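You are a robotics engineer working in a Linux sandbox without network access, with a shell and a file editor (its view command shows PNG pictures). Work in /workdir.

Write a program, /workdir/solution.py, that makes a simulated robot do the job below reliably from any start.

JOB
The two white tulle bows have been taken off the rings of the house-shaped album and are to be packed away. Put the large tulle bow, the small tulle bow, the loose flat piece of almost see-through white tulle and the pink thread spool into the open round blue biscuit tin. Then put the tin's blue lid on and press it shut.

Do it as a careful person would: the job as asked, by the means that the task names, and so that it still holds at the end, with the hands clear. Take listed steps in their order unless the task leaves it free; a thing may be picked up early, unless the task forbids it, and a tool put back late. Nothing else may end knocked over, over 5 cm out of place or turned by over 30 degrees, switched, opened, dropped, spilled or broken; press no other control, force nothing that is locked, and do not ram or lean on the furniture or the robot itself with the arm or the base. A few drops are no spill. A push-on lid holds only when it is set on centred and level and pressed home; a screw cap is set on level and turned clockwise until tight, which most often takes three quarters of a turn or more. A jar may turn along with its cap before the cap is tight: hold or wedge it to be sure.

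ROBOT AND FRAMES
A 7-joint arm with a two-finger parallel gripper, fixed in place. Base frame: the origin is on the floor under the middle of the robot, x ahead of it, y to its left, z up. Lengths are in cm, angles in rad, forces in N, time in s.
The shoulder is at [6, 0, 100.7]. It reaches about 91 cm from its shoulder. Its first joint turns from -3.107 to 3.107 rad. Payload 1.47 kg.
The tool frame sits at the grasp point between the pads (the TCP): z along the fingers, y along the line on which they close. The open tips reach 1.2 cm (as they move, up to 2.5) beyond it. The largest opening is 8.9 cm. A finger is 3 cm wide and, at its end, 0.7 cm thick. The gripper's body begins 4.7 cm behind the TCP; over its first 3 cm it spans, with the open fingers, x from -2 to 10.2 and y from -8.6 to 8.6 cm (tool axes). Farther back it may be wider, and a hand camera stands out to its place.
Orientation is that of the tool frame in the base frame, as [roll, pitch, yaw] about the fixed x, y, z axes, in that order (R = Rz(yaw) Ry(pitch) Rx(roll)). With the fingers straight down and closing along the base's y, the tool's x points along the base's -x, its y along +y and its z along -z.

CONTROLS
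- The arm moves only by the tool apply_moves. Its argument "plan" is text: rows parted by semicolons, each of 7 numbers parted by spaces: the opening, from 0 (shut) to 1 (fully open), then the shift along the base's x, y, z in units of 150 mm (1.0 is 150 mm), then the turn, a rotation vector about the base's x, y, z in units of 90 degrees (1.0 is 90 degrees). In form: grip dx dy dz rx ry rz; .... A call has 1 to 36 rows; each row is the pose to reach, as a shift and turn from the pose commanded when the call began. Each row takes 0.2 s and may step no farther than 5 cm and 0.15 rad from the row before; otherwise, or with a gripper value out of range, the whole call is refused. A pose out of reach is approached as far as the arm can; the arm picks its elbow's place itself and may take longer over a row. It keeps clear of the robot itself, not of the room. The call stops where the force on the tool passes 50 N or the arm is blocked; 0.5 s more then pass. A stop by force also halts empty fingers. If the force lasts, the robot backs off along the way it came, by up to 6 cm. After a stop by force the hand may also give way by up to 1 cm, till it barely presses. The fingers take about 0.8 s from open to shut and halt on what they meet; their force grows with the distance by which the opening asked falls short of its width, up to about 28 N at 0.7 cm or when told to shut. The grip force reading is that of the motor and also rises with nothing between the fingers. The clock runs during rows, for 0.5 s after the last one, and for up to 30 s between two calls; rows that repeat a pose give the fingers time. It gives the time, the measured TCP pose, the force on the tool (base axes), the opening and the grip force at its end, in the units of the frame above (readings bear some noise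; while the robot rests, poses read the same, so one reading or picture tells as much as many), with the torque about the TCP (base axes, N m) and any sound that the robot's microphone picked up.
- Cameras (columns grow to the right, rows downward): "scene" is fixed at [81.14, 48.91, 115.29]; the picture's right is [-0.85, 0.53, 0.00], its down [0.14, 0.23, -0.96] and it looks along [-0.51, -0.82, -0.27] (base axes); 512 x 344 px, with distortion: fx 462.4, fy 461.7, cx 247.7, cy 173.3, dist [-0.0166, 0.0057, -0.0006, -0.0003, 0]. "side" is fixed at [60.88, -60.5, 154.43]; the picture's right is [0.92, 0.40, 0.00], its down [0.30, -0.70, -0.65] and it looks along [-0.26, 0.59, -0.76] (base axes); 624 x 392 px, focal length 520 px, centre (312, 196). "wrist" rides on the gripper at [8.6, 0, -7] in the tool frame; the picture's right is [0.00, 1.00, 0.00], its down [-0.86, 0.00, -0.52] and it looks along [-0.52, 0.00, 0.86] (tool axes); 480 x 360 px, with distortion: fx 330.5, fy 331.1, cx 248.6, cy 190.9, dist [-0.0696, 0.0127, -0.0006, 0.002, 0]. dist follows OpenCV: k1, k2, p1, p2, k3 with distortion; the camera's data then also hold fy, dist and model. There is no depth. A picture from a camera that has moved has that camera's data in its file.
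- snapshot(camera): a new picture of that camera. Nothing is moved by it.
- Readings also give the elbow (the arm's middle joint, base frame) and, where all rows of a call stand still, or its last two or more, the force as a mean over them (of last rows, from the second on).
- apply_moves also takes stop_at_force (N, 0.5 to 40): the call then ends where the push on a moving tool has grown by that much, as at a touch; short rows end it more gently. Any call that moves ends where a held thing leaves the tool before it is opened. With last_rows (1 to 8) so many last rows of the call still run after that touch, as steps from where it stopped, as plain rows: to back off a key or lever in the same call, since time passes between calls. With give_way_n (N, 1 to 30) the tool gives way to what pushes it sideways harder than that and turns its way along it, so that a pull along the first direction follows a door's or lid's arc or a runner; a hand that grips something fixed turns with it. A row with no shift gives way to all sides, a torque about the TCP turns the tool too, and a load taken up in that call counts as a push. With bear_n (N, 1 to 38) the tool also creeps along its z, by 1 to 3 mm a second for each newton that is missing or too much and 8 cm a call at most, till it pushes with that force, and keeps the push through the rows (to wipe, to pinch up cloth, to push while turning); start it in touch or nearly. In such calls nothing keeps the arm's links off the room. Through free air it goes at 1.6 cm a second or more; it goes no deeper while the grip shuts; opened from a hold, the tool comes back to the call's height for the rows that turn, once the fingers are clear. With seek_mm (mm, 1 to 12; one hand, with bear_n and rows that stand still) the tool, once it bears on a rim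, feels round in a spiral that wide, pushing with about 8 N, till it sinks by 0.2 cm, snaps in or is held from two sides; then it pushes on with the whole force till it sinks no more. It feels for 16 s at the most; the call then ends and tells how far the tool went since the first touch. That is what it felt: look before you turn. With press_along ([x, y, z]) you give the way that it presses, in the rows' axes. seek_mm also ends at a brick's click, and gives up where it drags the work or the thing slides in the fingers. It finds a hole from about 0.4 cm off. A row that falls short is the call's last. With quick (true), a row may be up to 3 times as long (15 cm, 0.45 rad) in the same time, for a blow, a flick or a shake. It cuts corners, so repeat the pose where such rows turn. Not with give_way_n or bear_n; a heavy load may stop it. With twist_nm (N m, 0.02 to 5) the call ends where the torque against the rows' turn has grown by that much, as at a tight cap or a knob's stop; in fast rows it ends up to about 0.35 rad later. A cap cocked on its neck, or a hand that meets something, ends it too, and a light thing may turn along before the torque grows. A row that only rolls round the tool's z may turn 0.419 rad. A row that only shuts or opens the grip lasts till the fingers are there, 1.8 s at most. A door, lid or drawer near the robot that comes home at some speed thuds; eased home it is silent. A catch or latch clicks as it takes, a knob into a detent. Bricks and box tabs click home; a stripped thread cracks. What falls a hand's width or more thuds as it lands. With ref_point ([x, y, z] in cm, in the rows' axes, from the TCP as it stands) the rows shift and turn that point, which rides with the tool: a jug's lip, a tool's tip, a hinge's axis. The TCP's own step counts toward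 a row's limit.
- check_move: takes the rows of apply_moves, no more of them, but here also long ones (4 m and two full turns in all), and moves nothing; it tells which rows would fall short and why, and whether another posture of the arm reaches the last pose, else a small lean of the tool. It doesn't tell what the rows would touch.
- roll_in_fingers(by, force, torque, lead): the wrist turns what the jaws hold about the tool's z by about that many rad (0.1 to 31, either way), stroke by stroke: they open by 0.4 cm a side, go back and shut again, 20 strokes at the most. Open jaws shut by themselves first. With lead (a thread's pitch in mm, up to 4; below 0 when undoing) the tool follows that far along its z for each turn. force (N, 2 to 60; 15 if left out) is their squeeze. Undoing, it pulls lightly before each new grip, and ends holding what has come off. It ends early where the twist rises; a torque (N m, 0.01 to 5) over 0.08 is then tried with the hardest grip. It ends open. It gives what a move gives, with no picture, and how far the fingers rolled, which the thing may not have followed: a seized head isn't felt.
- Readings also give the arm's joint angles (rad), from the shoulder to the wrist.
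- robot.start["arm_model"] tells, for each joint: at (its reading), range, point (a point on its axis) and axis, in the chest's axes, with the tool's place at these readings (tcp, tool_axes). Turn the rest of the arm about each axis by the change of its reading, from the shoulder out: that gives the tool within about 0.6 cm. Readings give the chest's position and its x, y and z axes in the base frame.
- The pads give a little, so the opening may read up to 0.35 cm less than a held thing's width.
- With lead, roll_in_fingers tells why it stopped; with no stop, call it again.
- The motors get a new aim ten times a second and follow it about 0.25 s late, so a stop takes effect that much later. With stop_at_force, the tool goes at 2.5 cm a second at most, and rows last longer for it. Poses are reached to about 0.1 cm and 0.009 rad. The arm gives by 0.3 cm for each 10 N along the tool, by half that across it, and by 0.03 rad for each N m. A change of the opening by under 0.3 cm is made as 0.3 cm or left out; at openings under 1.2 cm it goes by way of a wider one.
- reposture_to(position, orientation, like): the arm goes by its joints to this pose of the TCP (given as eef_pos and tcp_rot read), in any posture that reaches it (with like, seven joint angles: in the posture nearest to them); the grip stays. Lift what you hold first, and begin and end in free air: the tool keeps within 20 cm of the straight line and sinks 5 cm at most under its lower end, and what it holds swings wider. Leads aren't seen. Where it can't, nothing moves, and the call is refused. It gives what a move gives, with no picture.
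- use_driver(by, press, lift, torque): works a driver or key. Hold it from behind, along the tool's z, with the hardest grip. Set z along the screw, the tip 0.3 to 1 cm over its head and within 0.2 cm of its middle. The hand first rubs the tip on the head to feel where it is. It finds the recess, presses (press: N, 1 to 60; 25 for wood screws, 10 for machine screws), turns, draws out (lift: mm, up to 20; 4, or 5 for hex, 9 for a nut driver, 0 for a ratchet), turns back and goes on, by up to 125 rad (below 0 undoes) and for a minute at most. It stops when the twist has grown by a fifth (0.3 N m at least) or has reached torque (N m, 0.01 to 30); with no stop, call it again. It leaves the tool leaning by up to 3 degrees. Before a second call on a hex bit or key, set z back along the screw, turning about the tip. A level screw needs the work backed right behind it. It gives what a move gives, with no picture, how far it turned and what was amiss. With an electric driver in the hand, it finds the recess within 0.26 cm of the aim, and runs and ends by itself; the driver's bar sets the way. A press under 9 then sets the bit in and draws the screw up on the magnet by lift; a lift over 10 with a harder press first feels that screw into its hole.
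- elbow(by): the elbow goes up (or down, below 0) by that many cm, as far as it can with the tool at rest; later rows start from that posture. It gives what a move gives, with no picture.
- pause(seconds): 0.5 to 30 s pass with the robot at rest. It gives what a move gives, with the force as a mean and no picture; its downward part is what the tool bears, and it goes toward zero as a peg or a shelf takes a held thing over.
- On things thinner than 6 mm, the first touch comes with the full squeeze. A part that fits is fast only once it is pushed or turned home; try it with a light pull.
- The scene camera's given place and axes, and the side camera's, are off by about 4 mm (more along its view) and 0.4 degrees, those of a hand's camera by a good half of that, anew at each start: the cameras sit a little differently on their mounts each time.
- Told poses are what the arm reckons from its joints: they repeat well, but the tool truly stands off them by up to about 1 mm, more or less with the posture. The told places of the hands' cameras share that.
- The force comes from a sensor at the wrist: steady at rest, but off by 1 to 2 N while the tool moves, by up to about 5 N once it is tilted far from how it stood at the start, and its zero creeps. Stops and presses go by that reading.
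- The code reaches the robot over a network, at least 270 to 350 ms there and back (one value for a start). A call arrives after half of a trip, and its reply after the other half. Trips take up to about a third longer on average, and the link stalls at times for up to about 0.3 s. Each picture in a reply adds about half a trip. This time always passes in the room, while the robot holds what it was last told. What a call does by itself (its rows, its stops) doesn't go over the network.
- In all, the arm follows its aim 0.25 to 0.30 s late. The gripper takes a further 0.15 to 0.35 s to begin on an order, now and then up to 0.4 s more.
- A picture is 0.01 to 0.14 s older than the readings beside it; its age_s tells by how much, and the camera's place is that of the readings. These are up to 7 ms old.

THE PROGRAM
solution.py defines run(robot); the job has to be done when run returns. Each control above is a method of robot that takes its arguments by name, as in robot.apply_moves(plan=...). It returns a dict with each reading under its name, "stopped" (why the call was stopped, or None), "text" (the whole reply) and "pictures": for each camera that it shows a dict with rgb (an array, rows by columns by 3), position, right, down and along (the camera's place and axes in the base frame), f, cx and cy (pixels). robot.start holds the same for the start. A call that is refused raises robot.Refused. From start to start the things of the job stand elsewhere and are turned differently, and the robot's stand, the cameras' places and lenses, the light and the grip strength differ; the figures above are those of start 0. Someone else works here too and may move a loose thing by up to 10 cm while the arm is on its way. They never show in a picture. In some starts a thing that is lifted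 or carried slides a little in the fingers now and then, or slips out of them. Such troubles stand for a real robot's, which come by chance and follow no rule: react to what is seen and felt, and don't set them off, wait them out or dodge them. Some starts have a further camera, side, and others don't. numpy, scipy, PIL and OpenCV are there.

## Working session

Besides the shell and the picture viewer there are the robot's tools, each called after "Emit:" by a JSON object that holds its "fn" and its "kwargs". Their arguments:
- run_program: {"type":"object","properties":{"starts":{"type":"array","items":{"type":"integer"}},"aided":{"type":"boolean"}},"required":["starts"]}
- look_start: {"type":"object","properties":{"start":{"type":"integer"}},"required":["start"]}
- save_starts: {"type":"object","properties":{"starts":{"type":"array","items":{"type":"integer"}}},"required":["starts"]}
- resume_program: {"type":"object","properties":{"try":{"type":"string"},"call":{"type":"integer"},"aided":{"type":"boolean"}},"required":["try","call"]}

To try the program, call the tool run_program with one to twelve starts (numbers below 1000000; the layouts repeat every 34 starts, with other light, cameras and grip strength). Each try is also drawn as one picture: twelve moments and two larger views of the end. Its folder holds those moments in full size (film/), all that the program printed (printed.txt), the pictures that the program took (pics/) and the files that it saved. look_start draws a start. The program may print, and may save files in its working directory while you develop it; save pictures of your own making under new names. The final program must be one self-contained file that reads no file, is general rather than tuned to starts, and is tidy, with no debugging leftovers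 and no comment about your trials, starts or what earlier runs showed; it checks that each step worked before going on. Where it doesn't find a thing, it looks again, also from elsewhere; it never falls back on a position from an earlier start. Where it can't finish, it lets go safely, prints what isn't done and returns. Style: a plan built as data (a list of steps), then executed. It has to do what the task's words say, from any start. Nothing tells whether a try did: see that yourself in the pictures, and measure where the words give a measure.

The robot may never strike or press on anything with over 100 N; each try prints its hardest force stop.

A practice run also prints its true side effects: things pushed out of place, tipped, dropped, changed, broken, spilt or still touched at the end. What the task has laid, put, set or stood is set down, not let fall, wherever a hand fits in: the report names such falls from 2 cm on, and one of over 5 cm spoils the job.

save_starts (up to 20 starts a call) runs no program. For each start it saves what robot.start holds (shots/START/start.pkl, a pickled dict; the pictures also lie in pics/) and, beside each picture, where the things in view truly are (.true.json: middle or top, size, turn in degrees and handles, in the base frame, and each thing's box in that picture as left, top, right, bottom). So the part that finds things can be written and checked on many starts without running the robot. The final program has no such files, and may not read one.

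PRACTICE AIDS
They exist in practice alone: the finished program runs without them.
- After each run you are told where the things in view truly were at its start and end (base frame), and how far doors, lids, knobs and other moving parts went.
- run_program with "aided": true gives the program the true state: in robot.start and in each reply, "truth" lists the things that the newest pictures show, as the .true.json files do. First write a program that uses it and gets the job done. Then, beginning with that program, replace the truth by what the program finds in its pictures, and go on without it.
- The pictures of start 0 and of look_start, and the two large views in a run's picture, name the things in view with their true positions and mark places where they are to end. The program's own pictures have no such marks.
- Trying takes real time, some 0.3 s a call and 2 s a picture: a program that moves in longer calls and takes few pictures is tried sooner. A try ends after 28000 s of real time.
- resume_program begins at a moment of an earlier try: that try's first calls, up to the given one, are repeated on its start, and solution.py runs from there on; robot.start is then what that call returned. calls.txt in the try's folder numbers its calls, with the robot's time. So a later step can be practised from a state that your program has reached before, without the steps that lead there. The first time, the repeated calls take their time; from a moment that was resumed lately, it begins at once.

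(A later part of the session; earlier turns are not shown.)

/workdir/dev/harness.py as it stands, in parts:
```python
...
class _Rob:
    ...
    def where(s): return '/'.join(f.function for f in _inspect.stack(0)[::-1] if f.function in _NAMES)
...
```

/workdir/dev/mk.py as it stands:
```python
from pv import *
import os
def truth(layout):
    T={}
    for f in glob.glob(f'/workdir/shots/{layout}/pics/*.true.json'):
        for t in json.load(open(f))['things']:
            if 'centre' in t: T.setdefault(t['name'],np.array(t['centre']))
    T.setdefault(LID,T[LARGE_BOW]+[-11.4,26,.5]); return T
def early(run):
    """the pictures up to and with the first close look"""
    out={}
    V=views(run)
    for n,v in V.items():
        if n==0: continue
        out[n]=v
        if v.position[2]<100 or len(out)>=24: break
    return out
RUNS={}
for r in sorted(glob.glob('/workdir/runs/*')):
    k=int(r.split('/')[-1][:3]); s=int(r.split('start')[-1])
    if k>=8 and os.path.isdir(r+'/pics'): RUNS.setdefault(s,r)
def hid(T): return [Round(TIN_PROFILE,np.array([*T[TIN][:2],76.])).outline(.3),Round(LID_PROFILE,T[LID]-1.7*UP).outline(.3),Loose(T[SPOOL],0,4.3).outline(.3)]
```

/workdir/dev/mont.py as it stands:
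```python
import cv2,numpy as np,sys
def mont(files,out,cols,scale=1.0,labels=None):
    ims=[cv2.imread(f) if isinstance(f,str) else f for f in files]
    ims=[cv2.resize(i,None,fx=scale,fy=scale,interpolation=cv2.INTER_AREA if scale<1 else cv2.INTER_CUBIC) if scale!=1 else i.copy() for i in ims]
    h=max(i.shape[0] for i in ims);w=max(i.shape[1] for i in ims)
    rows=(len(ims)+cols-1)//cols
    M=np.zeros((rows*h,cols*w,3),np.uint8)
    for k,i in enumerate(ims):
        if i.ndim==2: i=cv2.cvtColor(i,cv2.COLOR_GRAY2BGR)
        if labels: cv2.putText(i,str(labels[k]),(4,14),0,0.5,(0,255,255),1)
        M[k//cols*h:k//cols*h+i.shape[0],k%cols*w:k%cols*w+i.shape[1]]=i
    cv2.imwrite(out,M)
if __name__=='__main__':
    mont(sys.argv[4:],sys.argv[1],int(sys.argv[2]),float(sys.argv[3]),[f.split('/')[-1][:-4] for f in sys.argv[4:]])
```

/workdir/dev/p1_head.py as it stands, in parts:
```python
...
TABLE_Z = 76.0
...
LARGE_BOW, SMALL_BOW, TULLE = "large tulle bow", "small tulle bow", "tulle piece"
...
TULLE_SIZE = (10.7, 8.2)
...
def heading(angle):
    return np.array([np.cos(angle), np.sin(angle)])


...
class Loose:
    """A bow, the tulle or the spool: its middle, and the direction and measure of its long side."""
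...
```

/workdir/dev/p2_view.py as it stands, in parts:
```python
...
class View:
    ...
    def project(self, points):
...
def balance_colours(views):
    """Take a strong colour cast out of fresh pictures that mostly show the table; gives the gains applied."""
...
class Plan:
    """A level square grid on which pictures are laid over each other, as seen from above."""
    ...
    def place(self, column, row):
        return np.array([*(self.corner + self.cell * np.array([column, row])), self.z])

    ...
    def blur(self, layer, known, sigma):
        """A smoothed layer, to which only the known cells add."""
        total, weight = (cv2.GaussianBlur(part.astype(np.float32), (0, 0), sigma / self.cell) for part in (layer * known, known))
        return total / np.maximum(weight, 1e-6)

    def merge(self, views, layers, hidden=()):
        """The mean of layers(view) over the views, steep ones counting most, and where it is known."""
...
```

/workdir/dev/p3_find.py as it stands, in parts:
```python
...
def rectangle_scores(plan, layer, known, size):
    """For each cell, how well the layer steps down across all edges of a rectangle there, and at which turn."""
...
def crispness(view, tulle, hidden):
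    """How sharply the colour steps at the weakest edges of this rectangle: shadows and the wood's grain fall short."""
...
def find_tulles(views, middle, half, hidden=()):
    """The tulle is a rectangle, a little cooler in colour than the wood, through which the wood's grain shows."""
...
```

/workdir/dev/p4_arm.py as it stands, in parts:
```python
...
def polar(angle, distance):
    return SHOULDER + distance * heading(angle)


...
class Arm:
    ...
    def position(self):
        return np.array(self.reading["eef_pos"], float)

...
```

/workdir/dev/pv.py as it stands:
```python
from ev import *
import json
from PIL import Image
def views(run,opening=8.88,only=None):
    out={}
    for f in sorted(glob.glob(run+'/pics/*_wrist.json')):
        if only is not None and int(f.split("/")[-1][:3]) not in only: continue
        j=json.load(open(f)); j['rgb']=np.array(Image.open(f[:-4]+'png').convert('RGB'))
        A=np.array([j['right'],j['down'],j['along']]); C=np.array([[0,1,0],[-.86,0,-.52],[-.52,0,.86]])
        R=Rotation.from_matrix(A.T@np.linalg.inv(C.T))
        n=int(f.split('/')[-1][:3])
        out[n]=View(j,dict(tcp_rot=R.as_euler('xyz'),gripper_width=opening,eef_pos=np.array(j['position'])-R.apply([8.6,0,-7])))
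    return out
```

```bash
cd /workdir; sed -n 418,780p solution.py
```

```text
def white_patches(plan, whiteness, known):
    """Patches that are whiter than the wood near them: their cells, and the cells of a band round them.

    They are cut out at two levels, since at the lower one a patch may run into the glare beside it.
    """
    wood = cv2.erode(np.where(known, plan.blur(whiteness, known, 0.3), np.float32(9)), plan.disc(7.5))
    wood = cv2.dilate(np.where(known, wood, np.float32(-9)), plan.disc(7.5))
    whitest = cv2.dilate(cv2.medianBlur(np.where(known, whiteness, np.float32(-9)), 5), plan.disc(5.0))
    for least, share in ((0.015, 0.42), (0.04, 0.5)):
        mask = known & (whiteness - wood > np.maximum(least, share * (whitest - wood)))
        mask = cv2.morphologyEx(mask.astype(np.uint8), cv2.MORPH_CLOSE, plan.disc(1.5))
        count, labels, stats, _ = cv2.connectedComponentsWithStats(cv2.morphologyEx(mask, cv2.MORPH_OPEN, plan.disc(1.5)))
        for blob in range(1, count):
            if 16 < stats[blob, cv2.CC_STAT_AREA] * plan.cell ** 2 < 44:
                inside = (labels == blob).astype(np.uint8)
                around = cv2.dilate(inside, plan.disc(4.0)) > cv2.dilate(inside, plan.disc(1.0))
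                if known[around].mean() > 0.55:
                    yield inside > 0, around & known


def pleating(view, place, hidden):
    """How clearly lines fan out from a point near this place. The wood's grain runs one way and cancels out."""
    plan = Plan(place, 5.5, place[2], 0.1)
    (bright,), known = plan.merge([view], lambda view: [view.brightness], hidden)
    down, across = np.gradient(cv2.GaussianBlur(bright, (0, 0), 0.7), plan.cell)
    slope = (across + 1j * down) * cv2.erode(known.astype(np.uint8), plan.disc(0.8))
    lines = slope ** 2 / (np.abs(slope) ** 2 + 0.05 ** 2)
    steps = np.arange(-24, 25) * plan.cell
    spokes = steps + 1j * steps[:, None]
    ring = (0.6 < np.abs(spokes)) & (np.abs(spokes) < 2.4)
    fan = -np.exp(2j * np.angle(spokes)) * ring / ring.sum()
    votes = sum(cv2.filter2D(part(lines), -1, part(fan)) for part in (np.real, np.imag))
    return votes[np.linalg.norm(plan.points - place, axis=2) < 2.8].max()


def find_bows(views, middle, half, hidden=()):
    """Bows are narrow, white, pleated patches on the wood. Glare cuts off the red, so blue over green is tried too."""
    plan = Plan(middle, half + 8, TABLE_Z + BOW_MIDDLE)
    (cool, bright, red), known = plan.merge(views, lambda view: [view.coolness, view.brightness, view.redness], hidden)
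    bows = []
    for whiteness in (cv2.medianBlur(cool, 3), cv2.medianBlur(2.0 * (cool + red), 3)):
        for inside, around in white_patches(plan, whiteness, known):
            contrast = np.median(whiteness[inside]) - np.percentile(whiteness[around], 70)
            shade = min(np.percentile(bright[inside], 15), np.percentile(bright[around], 20)) - np.median(bright[around])
            cells = np.argwhere(inside)[:, ::-1].astype(float)
            axes = np.linalg.eigh(np.cov(cells.T))[1]
            spread = (cells - cells.mean(0)) @ axes
            width, length = np.ptp(spread, axis=0) * plan.cell
            centre = cells.mean(0) + axes[:, 1] * (spread[:, 1].min() + spread[:, 1].max()) / 2
            white = contrast > 0.045 and -0.4 < np.median(cool[inside]) < 0.2 and np.median(bright[inside]) > np.log(85)
            if white and shade > -0.45 and 3.0 < width < 6.4 and 5.5 < length < 12.5:
                area = len(cells) * plan.cell ** 2
                bows.append(Loose(plan.place(*centre), np.arctan2(axes[1, 1], axes[0, 1]), length, contrast * area))
    bows.sort(key=lambda bow: -bow.score)
    bows = [bow for rank, bow in enumerate(bows) if all(gap(bow.at, better.at) > 3.0 for better in bows[:rank])]
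    for bow in bows:
        bow.score = max(pleating(view, bow.at, hidden) for view in views)
    return sorted((bow for bow in bows if bow.score > 0.12), key=lambda bow: -bow.score)


def rectangle_scores(plan, layer, known, size):
    """For each cell, how well the layer steps down across all edges of a rectangle there, and at which turn."""
    weight = known.astype(np.float32)
    grid = np.dstack(np.meshgrid(*[np.arange(-15, 16) * plan.cell] * 2))
    best, turned = np.full(layer.shape, -1.0, np.float32), np.zeros(layer.shape)
    for angle in np.arange(0, np.pi, np.pi / 24):
        steps = []
        for outward, depth, length in ((heading(angle), *size), (heading(angle + np.pi / 2), *size[::-1])):
            band = (np.abs(grid @ outward) < 0.45) & (np.abs(grid @ [-outward[1], outward[0]]) < 0.4 * length)
            band = band.astype(np.float32) / band.sum()
            cover = cv2.filter2D(weight, -1, band, borderType=cv2.BORDER_CONSTANT)
            mean = cv2.filter2D(layer * weight, -1, band, borderType=cv2.BORDER_CONSTANT) / np.maximum(cover, 0.01)
            mean[cover < 0.3] = np.nan
            for side in (-1, 1):
                inner, outer = (cv2.warpAffine(mean, np.c_[np.eye(2), -side * outward * offset / plan.cell],
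                                               layer.shape[::-1], flags=cv2.INTER_NEAREST, borderValue=np.nan)
                                for offset in (depth / 2 - 0.75, depth / 2 + 0.75))
                steps.append(inner - outer)
        steps = np.sort(steps, axis=0)
        score = np.where(np.isnan(steps[3]), 0.8, 1.0) * (0.5 * steps[0] + 0.5 * steps[1])
        score[np.isnan(steps[2]) | (steps[0] < 0.01) | (steps[1] > 0.2)] = -1.0
        turned[score > best] = angle
        best = np.maximum(best, score)
    return best, turned


def crispness(view, tulle, hidden):
    """How sharply the colour steps at the weakest edges of this rectangle: shadows and the wood's grain fall short."""
    layer, free = cv2.GaussianBlur(view.coolness, (0, 0), 0.7), view.without(*hidden)
    slope, offset, along = np.meshgrid(np.linspace(-0.2, 0.2, 11), np.linspace(-1.5, 1.5, 25), np.linspace(-0.4, 0.4, 40),
                                       indexing="ij")
    steps = []
    for side in range(4):
        depth, length = TULLE_SIZE[::-1] if side % 2 else TULLE_SIZE
        turn = Rotation.from_euler("z", tulle.angle + side * np.pi / 2)
        lines = np.stack([depth / 2 + offset + slope * along * length, along * length, 0 * along], -1)
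        pixels = view.project(turn.apply(lines.reshape(-1, 3)) + tulle.at).reshape(-1, 40, 2)
        cool = np.ma.array(sample(layer, pixels), mask=sample(free, pixels) < 0.99).reshape(slope.shape)
        step = cool[:, :-4] - cool[:, 4:]
        seen = step.count(2) > 15
        if seen.any():
            steps.append(np.ma.median(step, axis=2)[seen].max())
    return np.average(sorted(steps)[:2], weights=[1, 2]) if len(steps) > 2 else 0.0


def find_tulles(views, middle, half, hidden=()):
    """The tulle is a rectangle, a little cooler in colour than the wood, through which the wood's grain shows."""
    plan = Plan(middle, half + 9, TABLE_Z + 0.2, 0.33)
    (cool, bright, red), known = plan.merge(views, lambda view: [view.coolness, view.brightness, view.redness], hidden)
    cool = cool - plan.blur(cool, known, 4.0)
    grain = np.abs(plan.blur(bright, known, 0.2) - plan.blur(bright, known, 0.5))
    marks = bright - plan.blur(bright, known, 1.5)
    scores, turned = rectangle_scores(plan, cool, known, TULLE_SIZE)
    tulles = []
    for column, row in plan.peaks(scores, 0.035, count=200):
        tulle = Loose(plan.place(column, row), turned[row, column], TULLE_SIZE[0])
        offset = (plan.points - tulle.at)[..., :2]
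        depth = np.minimum(*(extent / 2 - np.abs(offset @ heading(tulle.angle + turn))
                             for extent, turn in zip(TULLE_SIZE, (0, np.pi / 2))))
        near = known & (depth > -2.0)
        inside, around = near & (depth > 1.2), near & (depth < -0.5)
        if near.sum() < 0.7 * (depth > -2.0).sum():
            continue
        least, most = np.percentile(cool[inside], [15, 85]) - np.median(cool[around])
        shade = np.percentile(marks[near], 3)
        woody = min(np.percentile(red[inside], 30), np.percentile(red[around], 40)) > 0.05
        clear = np.median(grain[inside]) > 0.4 * np.median(grain[around])
        if woody and clear and 0.0 < least and most < 0.16 and shade > -0.25:
            tulles.append(tulle)
    return [tulle for tulle in tulles if any(crispness(view, tulle, hidden) > 0.045 for view in views)]


# In the order of the search: what is found first can't be taken for one of the later things.
FINDERS = {TIN: find_tins, LID: find_lids, SPOOL: find_spools,
           TULLE: find_tulles, LARGE_BOW: find_bows, SMALL_BOW: find_bows}


# ---------------------------------------------------------------- the arm

def tool_rotation(yaw, lean=0.0):
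    """Fingers down, closing across heading(yaw), the camera behind; a lean swings the tips toward the camera."""
    return Rotation.from_euler("z", yaw) * Rotation.from_euler("y", lean + np.pi)


def polar(angle, distance):
    return SHOULDER + distance * heading(angle)


def side_yaw(point):
    """The yaw in the middle of the wrist's range at this place: the camera stands out sideways."""
    return bearing(point) - np.pi / 2


class Arm:
    """Moves to poses in the base frame; keeps the last reading, the lid's last sound and the camera's colour gains."""

    def __init__(self, robot):
        self.robot, self.reading = robot, robot.start
        self.opening, self.latched, self.gains = FULL_OPENING, False, 1.0

    @property
    def position(self):
        return np.array(self.reading["eef_pos"], float)

    @property
    def rotation(self):
        return Rotation.from_euler("xyz", self.reading["tcp_rot"])

    @property
    def yaw(self):
        closing, middle = self.rotation.as_matrix()[:, 1], side_yaw(self.position)
        return middle + (np.arctan2(-closing[0], closing[1]) - middle + np.pi) % (2 * np.pi) - np.pi

    @property
    def lean(self):
        return float(np.arcsin(self.rotation.as_matrix()[2, 0]))

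    @property
    def width(self):
        return self.reading["gripper_width"]

    def note(self, reading):
        self.reading = reading
        for line in re.findall(r"heard:.*", reading["text"]):
            for sound in re.findall(r"snap|pop", line):
                self.latched = sound == "snap"
        return reading["stopped"]

    def send(self, poses, **options):
        """Run through these poses in one call; gives the reason for a stop, if any."""
        start, back = self.position, self.rotation.inv()
        rows = [[self.opening / FULL_OPENING, *(position - start) / 15, *(rotation * back).as_rotvec() / (np.pi / 2)]
                for position, rotation in poses]
        plan = "; ".join(" ".join(f"{value:.5f}" for value in row) for row in rows)
        return self.note(self.robot.apply_moves(plan=plan, **options))

    def path(self, goal, yaw, lean, step, arc):
        """Evenly spaced poses up to the goal, on a straight line or on an arc round the shoulder."""
        start = np.array([*self.position, self.yaw, self.lean])
        end = np.array([*goal, yaw, lean])
        length = np.linalg.norm(end[:3] - start[:3])
        if arc:
            start[:2], end[:2] = ([bearing(pose), gap(pose, SHOULDER)] for pose in (start, end))
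            length = np.hypot(np.linalg.norm(end[1:3] - start[1:3]), max(start[1], end[1]) * (end[0] - start[0]))
        count = int(max(length / step, np.linalg.norm(end[3:] - start[3:]) / 0.135)) + 1
        return [(np.array([*(polar(a, b) if arc else (a, b)), z]), tool_rotation(turn, tip))
                for a, b, z, turn, tip in np.linspace(start, end, count + 1)[1:]]

    def move(self, goal, yaw=None, lean=0.0, step=4.5, arc=False, within=0.6, **options):
        """Go to a pose through free air; a stop or a pose that can't be reached is a setback."""
        yaw = self.yaw if yaw is None else yaw
        for _ in range(3):
            stopped = self.send(self.path(goal, yaw, lean, step, arc)[:36], **options)
            if stopped:
                raise Setback(stopped)
            miss = np.linalg.norm(self.position - goal) + 8 * np.hypot(self.yaw - yaw, self.lean - lean)
            if miss < within:
                return
        if miss > within + 0.5:
            raise Setback(f"the arm can't reach {np.round(goal)}")

    def rise(self, z, step=3.0):
        if self.position[2] < z - 0.5:
            self.move([*self.position[:2], z], lean=self.lean, step=step, within=1.5)

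    def travel(self, point, z, yaw, lean=0.0, **options):
        """Rise if need be, swing over to the place, and sink to z."""
        cruise = max(z, CARRY_Z)
        self.rise(cruise)
        cruise = max(cruise, min(self.position[2], LOOK_Z))
        self.move([*point[:2], cruise], yaw, lean, arc=True, **options)
        if z < cruise - 0.3:
            self.move([*point[:2], z], yaw, lean, **options)

    def touch(self, goal, force, lean=0.0):
        """Go slowly toward the goal until the push has grown by force; tells whether it did."""
        stopped = self.send(self.path(goal, self.yaw, lean, 0.5, False)[:36], stop_at_force=force)
        if stopped and "force on the tool" not in stopped:
            raise Setback(stopped)
        return bool(stopped)

    def grip(self, opening, rows=1, **options):
        """Stay in place and drive the fingers to this opening."""
        self.opening = opening
        return self.send([(self.position, self.rotation)] * rows, **options)

    def look(self):
        return View(self.robot.snapshot(camera="wrist")["pictures"]["wrist"], self.reading, self.gains)

    def unfold(self):
        """Rise clear of everything and take the elbow-up posture that suits all moves over the table."""
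        self.rise(LOOK_Z + 3)
        orientation = tool_rotation(0.35 - np.pi / 2).as_euler("xyz")
        self.note(self.robot.reposture_to(position=[*polar(0.35, 36.0), 110.0], orientation=list(orientation),
                                          like=[0.35, -0.2, 0.0, 1.8, 0.0, 1.5, -np.pi / 2]))


# ---------------------------------------------------------------- the job

class Job:
    """The steps of the job, and what is known of the things."""

    def __init__(self, robot):
        self.robot, self.arm = robot, Arm(robot)
        self.known = {}
        self.taken_from = {}
        self.lost_at = {}
        self.set_in_tin = set()
        self.misses = []
        self.sweeps = {}
        self.vantages = VANTAGES
        self.held = None
        self.packing_yaw = None

    # Looking

    def look_at(self, point, ahead=0.0, aside=0.0):
        """A picture from high up, with the point (or a place that far ahead and aside of it) in the clear middle."""
        distance = gap(point, SHOULDER)
        yaw = bearing(point) - np.interp(distance, [32, 45], [np.pi / 2, 0.25])
        place = point[:2] + (ahead - 4.0) * heading(yaw) + aside * heading(yaw + np.pi / 2)
        self.arm.travel(polar(bearing(place), np.clip(gap(place, SHOULDER), 24, 54)), LOOK_Z, yaw, within=3.0)
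        return self.arm.look()

    def look_around(self, point, aside=0.0):
        return [self.look_at(point, ahead, aside) for ahead in (-7.0, 7.0)]

    def sweep(self, number):
        if number not in self.sweeps:
            views = []
            self.arm.unfold()
            for turn, distance, z, lean in SWEEPS[number]:
                turn = np.radians(turn)
                self.arm.move([*polar(turn, distance), z], turn - 0.25, lean, arc=True, within=3.0)
                views.append(self.arm.look())
            self.arm.gains *= balance_colours(views)
            self.sweeps[number] = views
        return self.sweeps[number]

    def sightings(self, name, views, middle, radius):
        """What looks like this thing within the radius and within reach, and isn't known to be something else."""
        covers = (TIN, LID, SPOOL) if name in CLOTHS else (TIN,) if name == SPOOL else ()
        hidden = [self.known[other].outline(0.3) for other in covers if other in self.known]
        others = [thing for other, thing in self.known.items()
                  if name in CLOTHS and other in CLOTHS and other != name and other not in self.taken_from]
        return [thing for thing in FINDERS[name](views, middle, radius, hidden)
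                if gap(thing.at, middle) < radius and within_reach(thing.at)
                and all(gap(thing.at, other.at) > 4.0 for other in others)
                and sum(missed == name and gap(thing.at, place) < 2.5 for missed, place in self.misses) < 2]

    def search(self, name, views, middle, radius, aside=0.0):
        """Find a thing in these pictures, and believe it only if a further picture shows it there too."""
        for guess in self.sightings(name, views, middle, radius)[:5]:
            view = self.look_at(guess.at, aside=aside)
            for thing in self.sightings(name, [view], guess.at, 1.6 if name == TULLE else 3.5):
                if name != TULLE or abs(np.sin(thing.angle - guess.angle)) < 0.2:
                    self.known[name] = thing
                    return thing
        return None

    def locate(self, name):
        """Look round where a thing last was, then over the whole table, from one vantage after another."""
        if name in self.known:
            place = self.known[name].at
            for aside in self.vantages:
                if self.search(name, self.look_around(place, aside), place, 20.0, aside):
                    return self.known[name]
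        for aside in self.vantages:
            for number in range(len(SWEEPS)):
                if self.search(name, self.sweep(number), polar(0.3, 25.0), 68.0, aside):
                    return self.known[name]
        raise Setback(f"the {name} is not to be seen")

    def look_round_tin(self):
        """Pictures of the tin and its surroundings; notes where it stands now."""
        self.arm.opening = FULL_OPENING
        middle = self.known[TIN].at
        views = self.look_around(middle)
        tins = self.sightings(TIN, views, middle, 12.0)
        self.known[TIN] = tins[0] if tins else self.locate(TIN)
        return views

    def hover(self, name, pose):
        """Go to pose(thing) over a thing, until two looks in a row agree on where it is."""
        for _ in range(4):
            before = self.known[name]
            self.arm.travel(*pose(before))
            close = self.sightings(name, [self.arm.look()], before.at, 4.0 if name in CLOTHS else 12.0)
            thing = self.known[name] = close[0] if close else self.locate(name)
            if gap(thing.at, before.at) < 1.2:
                if not close:
                    self.arm.travel(*pose(thing))
                return thing
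        raise Setback(f"the {name} doesn't stay in one place")

    # Taking and letting go

    def grasp_yaw(self, name, at, closing=None):
        """The yaw at which the hand keeps clear of its neighbours and, if it can, closes in the given direction."""
        opening = self.arm.opening

        def cost(yaw):
```

```bash
cd /workdir; sed -n 780,1121p solution.py
```

```text
        def cost(yaw):
            total = 0.02 * (yaw - side_yaw(at)) ** 2
            total += 0.3 * max(0.0, 23.0 - gap(at[:2] - 10.0 * heading(yaw), SHOULDER))
            if closing is not None:
                total += np.cos(yaw - closing) ** 2
            for other, radius, flare in ((TIN, TIN_RADIUS, 3.0), (LID, LID_RADIUS, 1.0), (SPOOL, SPOOL_RADIUS, 3.0)):
                if other != name and other in self.known:
                    offset = self.known[other].at[:2] - at[:2]
                    beyond = np.abs([offset @ heading(yaw), offset @ heading(yaw + np.pi / 2)]) - [1.8, opening / 2 + flare]
                    total += max(0.0, radius + 0.7 - np.linalg.norm(np.maximum(beyond, 0.0)))
            return total

        return min(bearing(at) - np.linspace(0.15, 2.6, 50), key=cost)

    def fits(self, name):
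        """Tells whether the opening is what it would be with this thing between the fingers."""
        least, most = {SPOOL: (2.1, 4.6), LID: (1.5, 2.7)}.get(name, (0.03, 2.5))
        return least < self.arm.width < most

    def holds(self):
        return self.held is not None and self.fits(self.held)

    def lift(self, name):
        """Lift what the fingers have just shut on, and make sure that it has come along."""
        if not self.fits(name):
            self.misses.append((name, self.arm.position))
            raise Setback(f"the fingers missed the {name}")
        self.held = name
        self.taken_from[name] = self.arm.position
        self.lost_at.pop(name, None)
        self.set_in_tin.discard(name)
        self.arm.rise(CARRY_Z, step=2.0)
        if not self.holds():
            raise Setback(f"the {name} slipped out of the fingers")

    def pinch(self, place, yaw):
        """Set the finger tips on the table to either side of this place, and shut them."""
        arm = self.arm
        table = TABLE_Z + tip_reach(arm.opening)
        arm.move([*place[:2], table + 1.2], yaw, step=2.0, stop_at_force=10)
        if arm.touch([*place[:2], table - 1.2], 3.0):
            arm.grip(0.0, rows=3, bear_n=4.0)

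    def take_cloth(self, name):
        self.arm.opening = CLOTH_OPENING

        def pose(cloth):
            return cloth.at, HOVER_Z + 1, self.grasp_yaw(name, cloth.at, cloth.angle)

        place, _, yaw = pose(self.hover(name, pose))
        self.pinch(place, yaw)
        self.lift(name)

    def take_spool(self):
        arm = self.arm
        arm.opening = 5.4

        def pose(spool):
            return spool.at, HOVER_Z, self.grasp_yaw(SPOOL, spool.at, None if spool.upright else spool.angle + np.pi / 2)

        spool = self.hover(SPOOL, pose)
        tips = TABLE_Z + (1.7 if spool.upright else 0.3)
        arm.move([*spool.at[:2], tips + tip_reach(2 * SPOOL_RADIUS)], pose(spool)[2], step=2.0, stop_at_force=6)
        arm.grip(0.0)
        self.lift(SPOOL)

    def take_lid(self):
        """Take the lid by its knob, with the tool along the lid's axis and the tips just over its top."""
        arm = self.arm
        arm.opening = 4.8

        def grasp(lid):
            slope = np.arctan2(lid.axis[1], lid.axis[0]) + np.pi / 2 if lid.tilt > 0.06 else None
            yaw = self.grasp_yaw(LID, lid.at, slope)
            lean = 0.0 if slope is None else np.arcsin(lid.axis[:2] @ heading(yaw))
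            foot = lid.at if slope is not None or lid.at[2] > TABLE_Z + 1 else np.array([*lid.at[:2], TABLE_Z])
            return foot + (LID_TOP + 0.1 + tip_reach(KNOB_WIDTH)) * lid.axis, yaw, lean

        def pose(lid):
            knob, yaw, lean = grasp(lid)
            above = knob + 6.5 * lid.axis
            return above, above[2], yaw, lean

        arm.move(*grasp(self.hover(LID, pose)), step=2.0, within=0.3, stop_at_force=8)
        arm.grip(0.0)
        self.lift(LID)

    def release(self):
        """Open in place, no wider than need be, and only then rise."""
        self.known[self.held].at = np.array([*self.arm.position[:2], TABLE_Z])
        self.arm.grip({SPOOL: self.arm.width + 1.2, LID: 4.4}.get(self.held, 3.5))
        self.held = None
        self.arm.rise(CARRY_Z + 3)

    def set_down(self, place):
        """Lower what is held onto the table at this place and let go."""
        self.arm.travel(place, CARRY_Z, side_yaw(place))
        self.arm.touch([*place[:2], TABLE_Z + 1.5], 4.0)
        self.release()

    def recover(self):
        """After a setback: put back what is still held, note where a lost thing fell, and get ready to look afresh."""
        arm = self.arm
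        if self.holds():
            self.set_down(self.taken_from[self.held])
        elif self.held:
            self.lost_at[self.held] = arm.position
            self.release()
        arm.unfold()
        arm.opening = FULL_OPENING
        self.sweeps.clear()
        self.vantages = self.vantages[1:] + self.vantages[:1]

    # Getting back what has slipped

    def landing_places(self, name):
        """Where a lost cloth may have come down: back along its way, beside the tin's wall, clear of other things."""
        tin, lost, start = self.known[TIN].at[:2], self.lost_at[name][:2], self.taken_from[name][:2]
        others = [thing for other, thing in self.known.items() if other not in (name, TIN, *self.set_in_tin)]
        places = []
        for share in np.linspace(0.03, 1.0, 12):
            offset = lost + share * (start - lost) - tin
            place = tin + offset * max(1.0, (TIN_RADIUS + 3.2) / np.linalg.norm(offset))
            if all(gap(place, tried) > 3.5 for tried in places):
                places.append(place)
        return [place for place in places if all(gap(place, other.at) > other.radius + 2.5 for other in others)]

    def feel_for(self, name, places):
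        """A crumpled cloth is hard to see, but the fingers feel it: pinch at each place until they hold it."""
        arm = self.arm
        for place in places:
            arm.opening = CLOTH_OPENING
            yaw = self.grasp_yaw(name, place)
            arm.travel(place, HOVER_Z, yaw)
            self.pinch(place, yaw)
            if self.fits(name):
                self.lift(name)
                return True
        return False

    def brush_into_tin(self, place):
        """From this place beside the tin, push whatever lies across the rim into it."""
        arm, tin = self.arm, self.known[TIN].at[:2]
        arm.opening = 2.0
        z = RIM_Z + 0.5 + tip_reach(arm.opening)
        arm.travel(tin + 1.15 * (place - tin), z, self.packing_yaw, stop_at_force=8)
        arm.move([*(tin + 0.2 * (place - tin)), z], step=1.5, stop_at_force=8)

    def fell_into_tin(self, name):
        """Tells whether a thing that slipped is in the tin. If it isn't, it may be held again afterwards."""
        lost = self.lost_at[name]
        if gap(lost, self.known[TIN].at) < 4.0 and lost[2] < CARRY_Z - 1.5:
            return True
        views, tin = self.look_round_tin(), self.known[TIN].at
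        if name == SPOOL:
            return any(gap(spool.at, tin) < TIN_RADIUS - 1.0 for spool in find_spools(views, tin, TIN_RADIUS))
        places = self.landing_places(name)
        if self.search(name, self.look_around(lost), lost, 20.0) or self.feel_for(name, places):
            return False
        if gap(lost, tin) > TIN_RADIUS + 1.5 or not places:
            return False
        self.brush_into_tin(places[0])
        return not self.feel_for(name, places[:1])

    # The steps

    def find_things(self):
        self.known.clear()
        for name in FINDERS:
            self.locate(name)
        bows = sorted((self.known[LARGE_BOW], self.known[SMALL_BOW]), key=lambda bow: -bow.length)
        self.known[LARGE_BOW], self.known[SMALL_BOW] = bows
        self.packing_yaw = side_yaw(self.known[TIN].at)
        self.sweeps.clear()

    def put_in_tin(self, name, slot):
        """Set the held thing down in the tin, slot cm from its middle along the packing direction."""
        arm = self.arm
        tin = self.hover(TIN, lambda tin: (tin.at, CARRY_Z, self.packing_yaw))
        if not self.holds():
            raise Setback(f"the {name} slipped out of the fingers")
        place = tin.at[:2] + slot * heading(self.packing_yaw)
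        floor = TABLE_Z + TIN_FLOOR
        if name == SPOOL:
            standing = self.taken_from[name][2] + TIN_FLOOR
            arm.move([*place, CARRY_Z - 2], self.packing_yaw, within=0.3)
            arm.touch([*place, standing - 1.0], 4.0)
            if arm.position[2] > standing + 1.5:
                raise Setback("the spool met something on its way into the tin")
        else:
            low = floor + tip_reach(0.0) + 0.4
            arm.move([*tin.at[:2], low + 1.2], self.packing_yaw, step=2.0, stop_at_force=10)
            arm.move([*place, low], self.packing_yaw, within=1.0)
        self.set_in_tin.add(name)
        self.release()

    def lies_outside(self, name):
        return self.search(name, self.look_round_tin(), self.known[TIN].at, 20.0) is not None

    def pack(self, name, slot):
        if name in self.lost_at and self.fell_into_tin(name):
            self.set_in_tin.add(name)
        if name in self.set_in_tin and not self.lies_outside(name):
            return
        if name == SPOOL:
            self.take_spool()
        elif not self.held:
            self.take_cloth(name)
        self.put_in_tin(name, slot)
        if self.lies_outside(name):
            raise Setback(f"the {name} lies outside the tin")

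    def lid_is_on(self, lid):
        tin = self.known[TIN]
        return gap(lid.at, tin.at) < 0.8 and lid.at[2] - tin.at[2] < LID_SEAT + 0.6 and lid.tilt < 0.05

    def lid_offset(self, tin):
        """From the held lid to its seat. Tin and lid are measured at one yaw, so the camera's error cancels."""
        arm = self.arm
        arm.travel(tin.at[:2] + 2.5 * heading(self.packing_yaw), CARRY_Z + 1, self.packing_yaw, within=0.3)
        view = arm.look()
        guess = Round(LID_PROFILE, arm.position - (LID_TOP + 0.1 + tip_reach(KNOB_WIDTH)) * UP)
        lid, share, _ = fit_round([view], guess, 5, spans=(1.0, 0.6, 0.3))
        if not self.holds() or share < 0.6 or lid.tilt > 0.06:
            raise Setback("the lid doesn't sit square in the fingers")
        seen, share, _ = fit_round([view], tin, 2, [lid.outline(0.15)], (0.6, 0.3))
        if share < 0.5 or gap(seen.at, tin.at) > 0.5:
            raise Setback("the tin is no longer where it was")
        return tin.at + LID_SEAT * UP - lid.at

    def seat_lid(self, seat):
        """Lower the lid to the TCP position seat; where it lands on the rim, shift it the way the torque tells."""
        arm = self.arm
        for _ in range(5):
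            arm.move(seat + 2.2 * UP, self.packing_yaw, step=2.0, within=0.15)
            before = np.array(arm.reading["moment"][:2])
            arm.touch(seat - 0.8 * UP, 8.0)
            if arm.position[2] < seat[2] + 0.6:
                return
            arm.grip(0.0, rows=3, bear_n=6.0)
            if arm.position[2] < seat[2] + 0.6:
                return
            torque = np.array(arm.reading["moment"][:2]) - before
            contact = np.array([-torque[1], torque[0], 0.0])
            seat = seat + 0.2 * contact / max(np.linalg.norm(contact), 1e-3)
            arm.rise(seat[2] + 2.7, step=0.7)
        raise Setback("the lid keeps landing on the rim")

    def press(self, forces, enough):
        """Bear down harder step by step, until the lid has snapped and the force is enough."""
        for force in forces:
            stopped = self.arm.grip(0.0, rows=3, bear_n=force)
            if stopped or (self.arm.latched and force >= enough):
                return

    def put_lid_on(self):
        arm = self.arm
        if LID in self.taken_from:
            lid = self.locate(LID)
            if self.lid_is_on(lid):
                return
            if lid.at[2] > TABLE_Z + 1 or lid.tilt > 0.06:
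                home = self.taken_from[LID]
                self.take_lid()
                self.taken_from[LID] = home
                self.set_down(home)
        arm.opening = FULL_OPENING
        tin = self.hover(TIN, lambda tin: (tin.at[:2] - heading(self.packing_yaw), CARRY_Z + 1, self.packing_yaw))
        self.take_lid()
        offset = self.lid_offset(tin)
        self.seat_lid(arm.position + offset)
        self.press((8.0, 15.0, 22.0), enough=8.0)
        self.release()
        self.known[LID].at = tin.at + LID_SEAT * UP

    def press_lid_shut(self):
        """Press on the knob with the shut fingers until the lid has snapped home, and look at it."""
        arm = self.arm

        def look():
            arm.opening = FULL_OPENING
            return self.hover(LID, lambda lid: (lid.at, CARRY_Z + 3, self.packing_yaw))

        lid = look()
        if not self.lid_is_on(lid):
            self.put_lid_on()
            lid = look()
        top = TABLE_Z + LID_SEAT + LID_HEIGHT + tip_reach(0.0)
        arm.grip(0.0)
        arm.move([*lid.at[:2], top + 2.0], self.packing_yaw)
        if not arm.touch([*lid.at[:2], top - 1.0], 5.0):
            raise Setback("the fingers missed the lid's knob")
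        self.press((9.0, 17.0, 24.0, 30.0, 35.0, 38.0), enough=30.0)
        if not arm.latched:
            arm.send(arm.path(arm.position - 0.3 * UP, arm.yaw, 0.0, 0.05, False))
        arm.rise(CARRY_Z + 3)
        if not (self.lid_is_on(look()) and arm.latched):
            raise Setback("the lid has not snapped shut")

    def clear_hand(self):
        self.arm.opening = FULL_OPENING
        self.arm.rise(LOOK_Z)


# Each step: what it is to achieve, the method that does and checks it, and that method's arguments.
PLAN = [
    ("find the things", Job.find_things, ()),
    ("put the large tulle bow into the tin", Job.pack, (LARGE_BOW, 3.0)),
    ("put the small tulle bow into the tin", Job.pack, (SMALL_BOW, 2.2)),
    ("put the tulle piece into the tin", Job.pack, (TULLE, -1.5)),
    ("put the thread spool into the tin", Job.pack, (SPOOL, -3.3)),
    ("put the lid on", Job.put_lid_on, ()),
    ("press the lid shut", Job.press_lid_shut, ()),
    ("take the hand clear", Job.clear_hand, ()),
]
TRIES = 6


def carry_out(job, aim, action, arguments):
    """Try a step a few times, letting go safely after each setback; tells whether it worked."""
    for _ in range(TRIES):
        try:
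            action(job, *arguments)
            return True
        except (Setback, job.robot.Refused) as setback:
            print(f"Setback ({aim}): {setback}")
        for _ in range(3):
            try:
                job.recover()
                break
            except (Setback, job.robot.Refused) as setback:
                print(f"Setback (let go safely): {setback}")
    return False


def run(robot):
    job = Job(robot)
    for number, step in enumerate(PLAN):
        if not carry_out(job, *step):
            print("Not done: " + "; ".join(aim for aim, *_ in PLAN[number:]) + ".")
            return
    print("Done: both bows, the tulle and the spool are in the tin, and its lid is pressed shut.")
```

View /workdir/runs/024_start400/film.png

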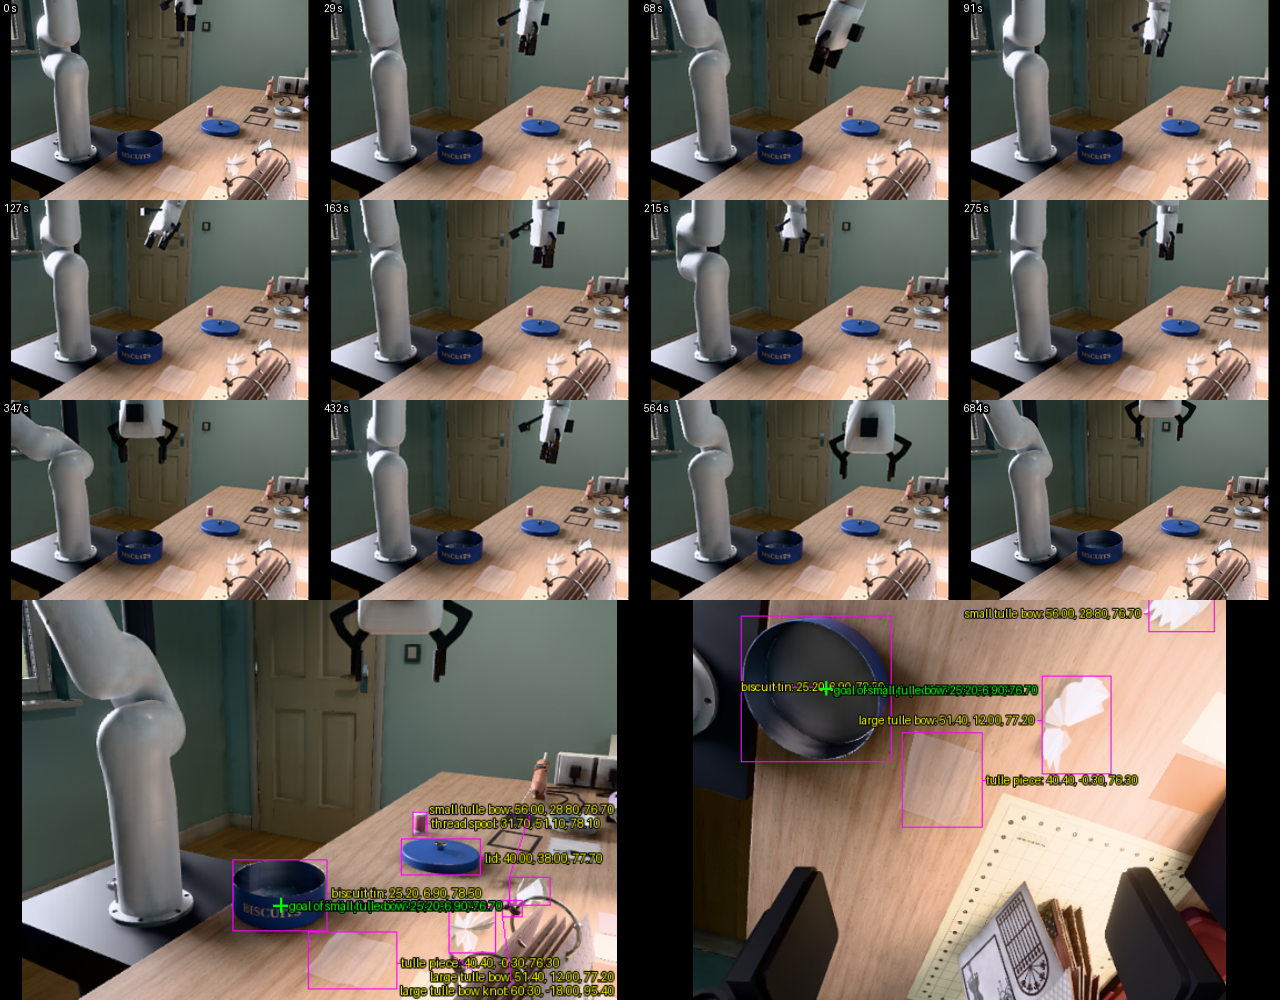

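```bash
cd /workdir/dev; cat ev.py | head -20; cat > t30.py <<'EOF'
from mk import *
import sys
s=int(sys.argv[1]); run=RUNS[s]; T=truth(s%34); H=hid(T)
ns=sorted(int(f.split('/')[-1][:3]) for f in glob.glob(run+'/pics/*_wrist.json'))[1:30]
VV=views(run,only=ns); V=list(VV.values())
g=balance_colours(V[:10]); print('gains',g, T[TULLE])
for v in V[10:]: v.rgb*=g
def explain(views,middle,half,hidden):
    plan = Plan(middle, half + 9, TABLE_Z + 0.2, 0.33)
    (cool, bright, red), known = plan.merge(views, lambda view: [view.coolness, view.brightness, view.redness], hidden)
    cool = cool - plan.blur(cool, known, 4.0)
    grain = np.abs(plan.blur(bright, known, 0.2) - plan.blur(bright, known, 0.5))
    marks = bright - plan.blur(bright, known, 1.5)
    scores, turned = rectangle_scores(plan, cool, known, TULLE_SIZE)
    m=np.linalg.norm(plan.points[...,:2]-T[TULLE][:2],axis=2)<1.5
    sc=np.where(m,scores,-2); row,column=np.unravel_index(sc.argmax(),sc.shape)
    tulle = Loose(plan.place(column, row), turned[row, column], TULLE_SIZE[0])
    offset = (plan.points - tulle.at)[..., :2]
    depth = np.minimum(*(extent / 2 - np.abs(offset @ heading(tulle.angle + turn)) for extent, turn in zip(TULLE_SIZE, (0, np.pi / 2))))
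    near = known & (depth > -2.0)
    inside, around = near & (depth > 1.2), near & (depth < -0.5)
    if inside.sum()<10 or around.sum()<10: return 'unseen'
    least, most = np.percentile(cool[inside], [15, 85]) - np.median(cool[around])
    return dict(score=round(float(sc.max()),3),at=tulle.at.round(1)[:2].tolist(),ang=round(tulle.angle,2),cover=round(near.sum()/(depth>-2).sum(),2),least=round(float(least),3),most=round(float(most),3),shade=round(float(np.percentile(marks[near],3)),3),
      woody=round(float(min(np.percentile(red[inside], 30), np.percentile(red[around], 40))),3),clear=round(float(np.median(grain[inside])/np.median(grain[around])),2),crisp=round(float(max(crispness(v,tulle,hidden) for v in views)),3))
print('sweep0',explain(V[:10],T[TULLE],5,H))
print([ (t.at.round(1),round(t.angle,2)) for t in find_tulles(V[:10],polar(.3,25),68,H)])
for n,v in VV.items():
    p=v.project(T[TULLE])
    if 40<p[0]<440 and 40<p[1]<320: print(n,p.round(),v.position.round(),explain([v],T[TULLE],3,H))
EOF
python3 t30.py 400
```

```text
import pickle,glob,sys,time
exec(open('p1_head.py').read()+open('p2_view.py').read()+open('p3_find.py').read()+open('p4_arm.py').read()+open('p5_job.py').read())
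from mont import mont
np.set_printoptions(precision=2,suppress=True,linewidth=200)
def load(run):
    d=pickle.load(open(run+'/data.pkl','rb'))
    d['shots']=[s for s in d['shots'] if s['cam']=='wrist']
    for s in d['shots']: s['view']=View(s['pic'],s)
    return d
def tr(s,n): return np.array(s['truth'][n]['centre'])
gains [1.   1.   0.99] [40.4 -0.3 76.3]
sweep0 {'score': 0.117, 'at': [40.3, -0.4], 'ang': np.float64(1.57), 'cover': np.float64(1.0), 'least': 0.116, 'most': 0.16, 'shade': -0.095, 'woody': 0.188, 'clear': 0.76, 'crisp': 0.12}
[]
9 [154. 213.] [ 35.  11. 116.] {'score': 0.12, 'at': [40.3, -0.4], 'ang': np.float64(1.57), 'cover': np.float64(0.93), 'least': 0.112, 'most': 0.161, 'shade': -0.103, 'woody': 0.192, 'clear': 0.66, 'crisp': 0.119}
11 [287. 194.] [ 37.  -4. 116.] {'score': 0.108, 'at': [40.3, -0.1], 'ang': np.float64(1.57), 'cover': np.float64(1.0), 'least': 0.107, 'most': 0.152, 'shade': -0.098, 'woody': 0.186, 'clear': 0.85, 'crisp': 0.109}
13 [397. 109.] [ 31. -18. 116.] {'score': 0.095, 'at': [40.3, -0.1], 'ang': np.float64(1.57), 'cover': np.float64(1.0), 'least': 0.093, 'most': 0.137, 'shade': -0.09, 'woody': 0.178, 'clear': 0.82, 'crisp': 0.095}
28 [316. 229.] [ 24.  21. 109.] {'score': 0.127, 'at': [40.3, -0.1], 'ang': np.float64(1.57), 'cover': np.float64(1.0), 'least': 0.125, 'most': 0.173, 'shade': -0.139, 'woody': 0.189, 'clear': 0.73, 'crisp': 0.11}
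36 [247. 131.] [ 37.  12. 109.] {'score': 0.131, 'at': [40.3, -0.1], 'ang': np.float64(1.57), 'cover': np.float64(1.0), 'least': 0.131, 'most': 0.186, 'shade': -0.108, 'woody': 0.194, 'clear': 0.63, 'crisp': 0.126}
45 [ 45. 168.] [ 26.  19. 113.] {'score': 0.124, 'at': [40.0, -0.4], 'ang': np.float64(1.57), 'cover': np.float64(0.89), 'least': 0.126, 'most': 0.187, 'shade': -0.131, 'woody': 0.189, 'clear': 0.54, 'crisp': 0.125}
48 [170. 201.] [ 32.   9. 113.] {'score': 0.119, 'at': [40.3, -0.4], 'ang': np.float64(1.57), 'cover': np.float64(0.98), 'least': 0.114, 'most': 0.161, 'shade': -0.098, 'woody': 0.19, 'clear': 0.73, 'crisp': 0.118}
50 [299. 174.] [ 33.  -3. 113.] {'score': 0.111, 'at': [40.3, -0.1], 'ang': np.float64(1.57), 'cover': np.float64(1.0), 'least': 0.109, 'most': 0.154, 'shade': -0.099, 'woody': 0.188, 'clear': 0.82, 'crisp': 0.115}
52 [414.  94.] [ 29. -15. 113.] {'score': 0.116, 'at': [40.3, -0.1], 'ang': np.float64(1.57), 'cover': np.float64(0.97), 'least': 0.093, 'most': 0.138, 'shade': -0.101, 'woody': 0.176, 'clear': 0.74, 'crisp': 0.099}
75 [248. 131.] [ 38.  12. 109.] {'score': 0.131, 'at': [40.3, -0.1], 'ang': np.float64(1.57), 'cover': np.float64(1.0), 'least': 0.13, 'most': 0.186, 'shade': -0.105, 'woody': 0.194, 'clear': 0.64, 'crisp': 0.125}
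```

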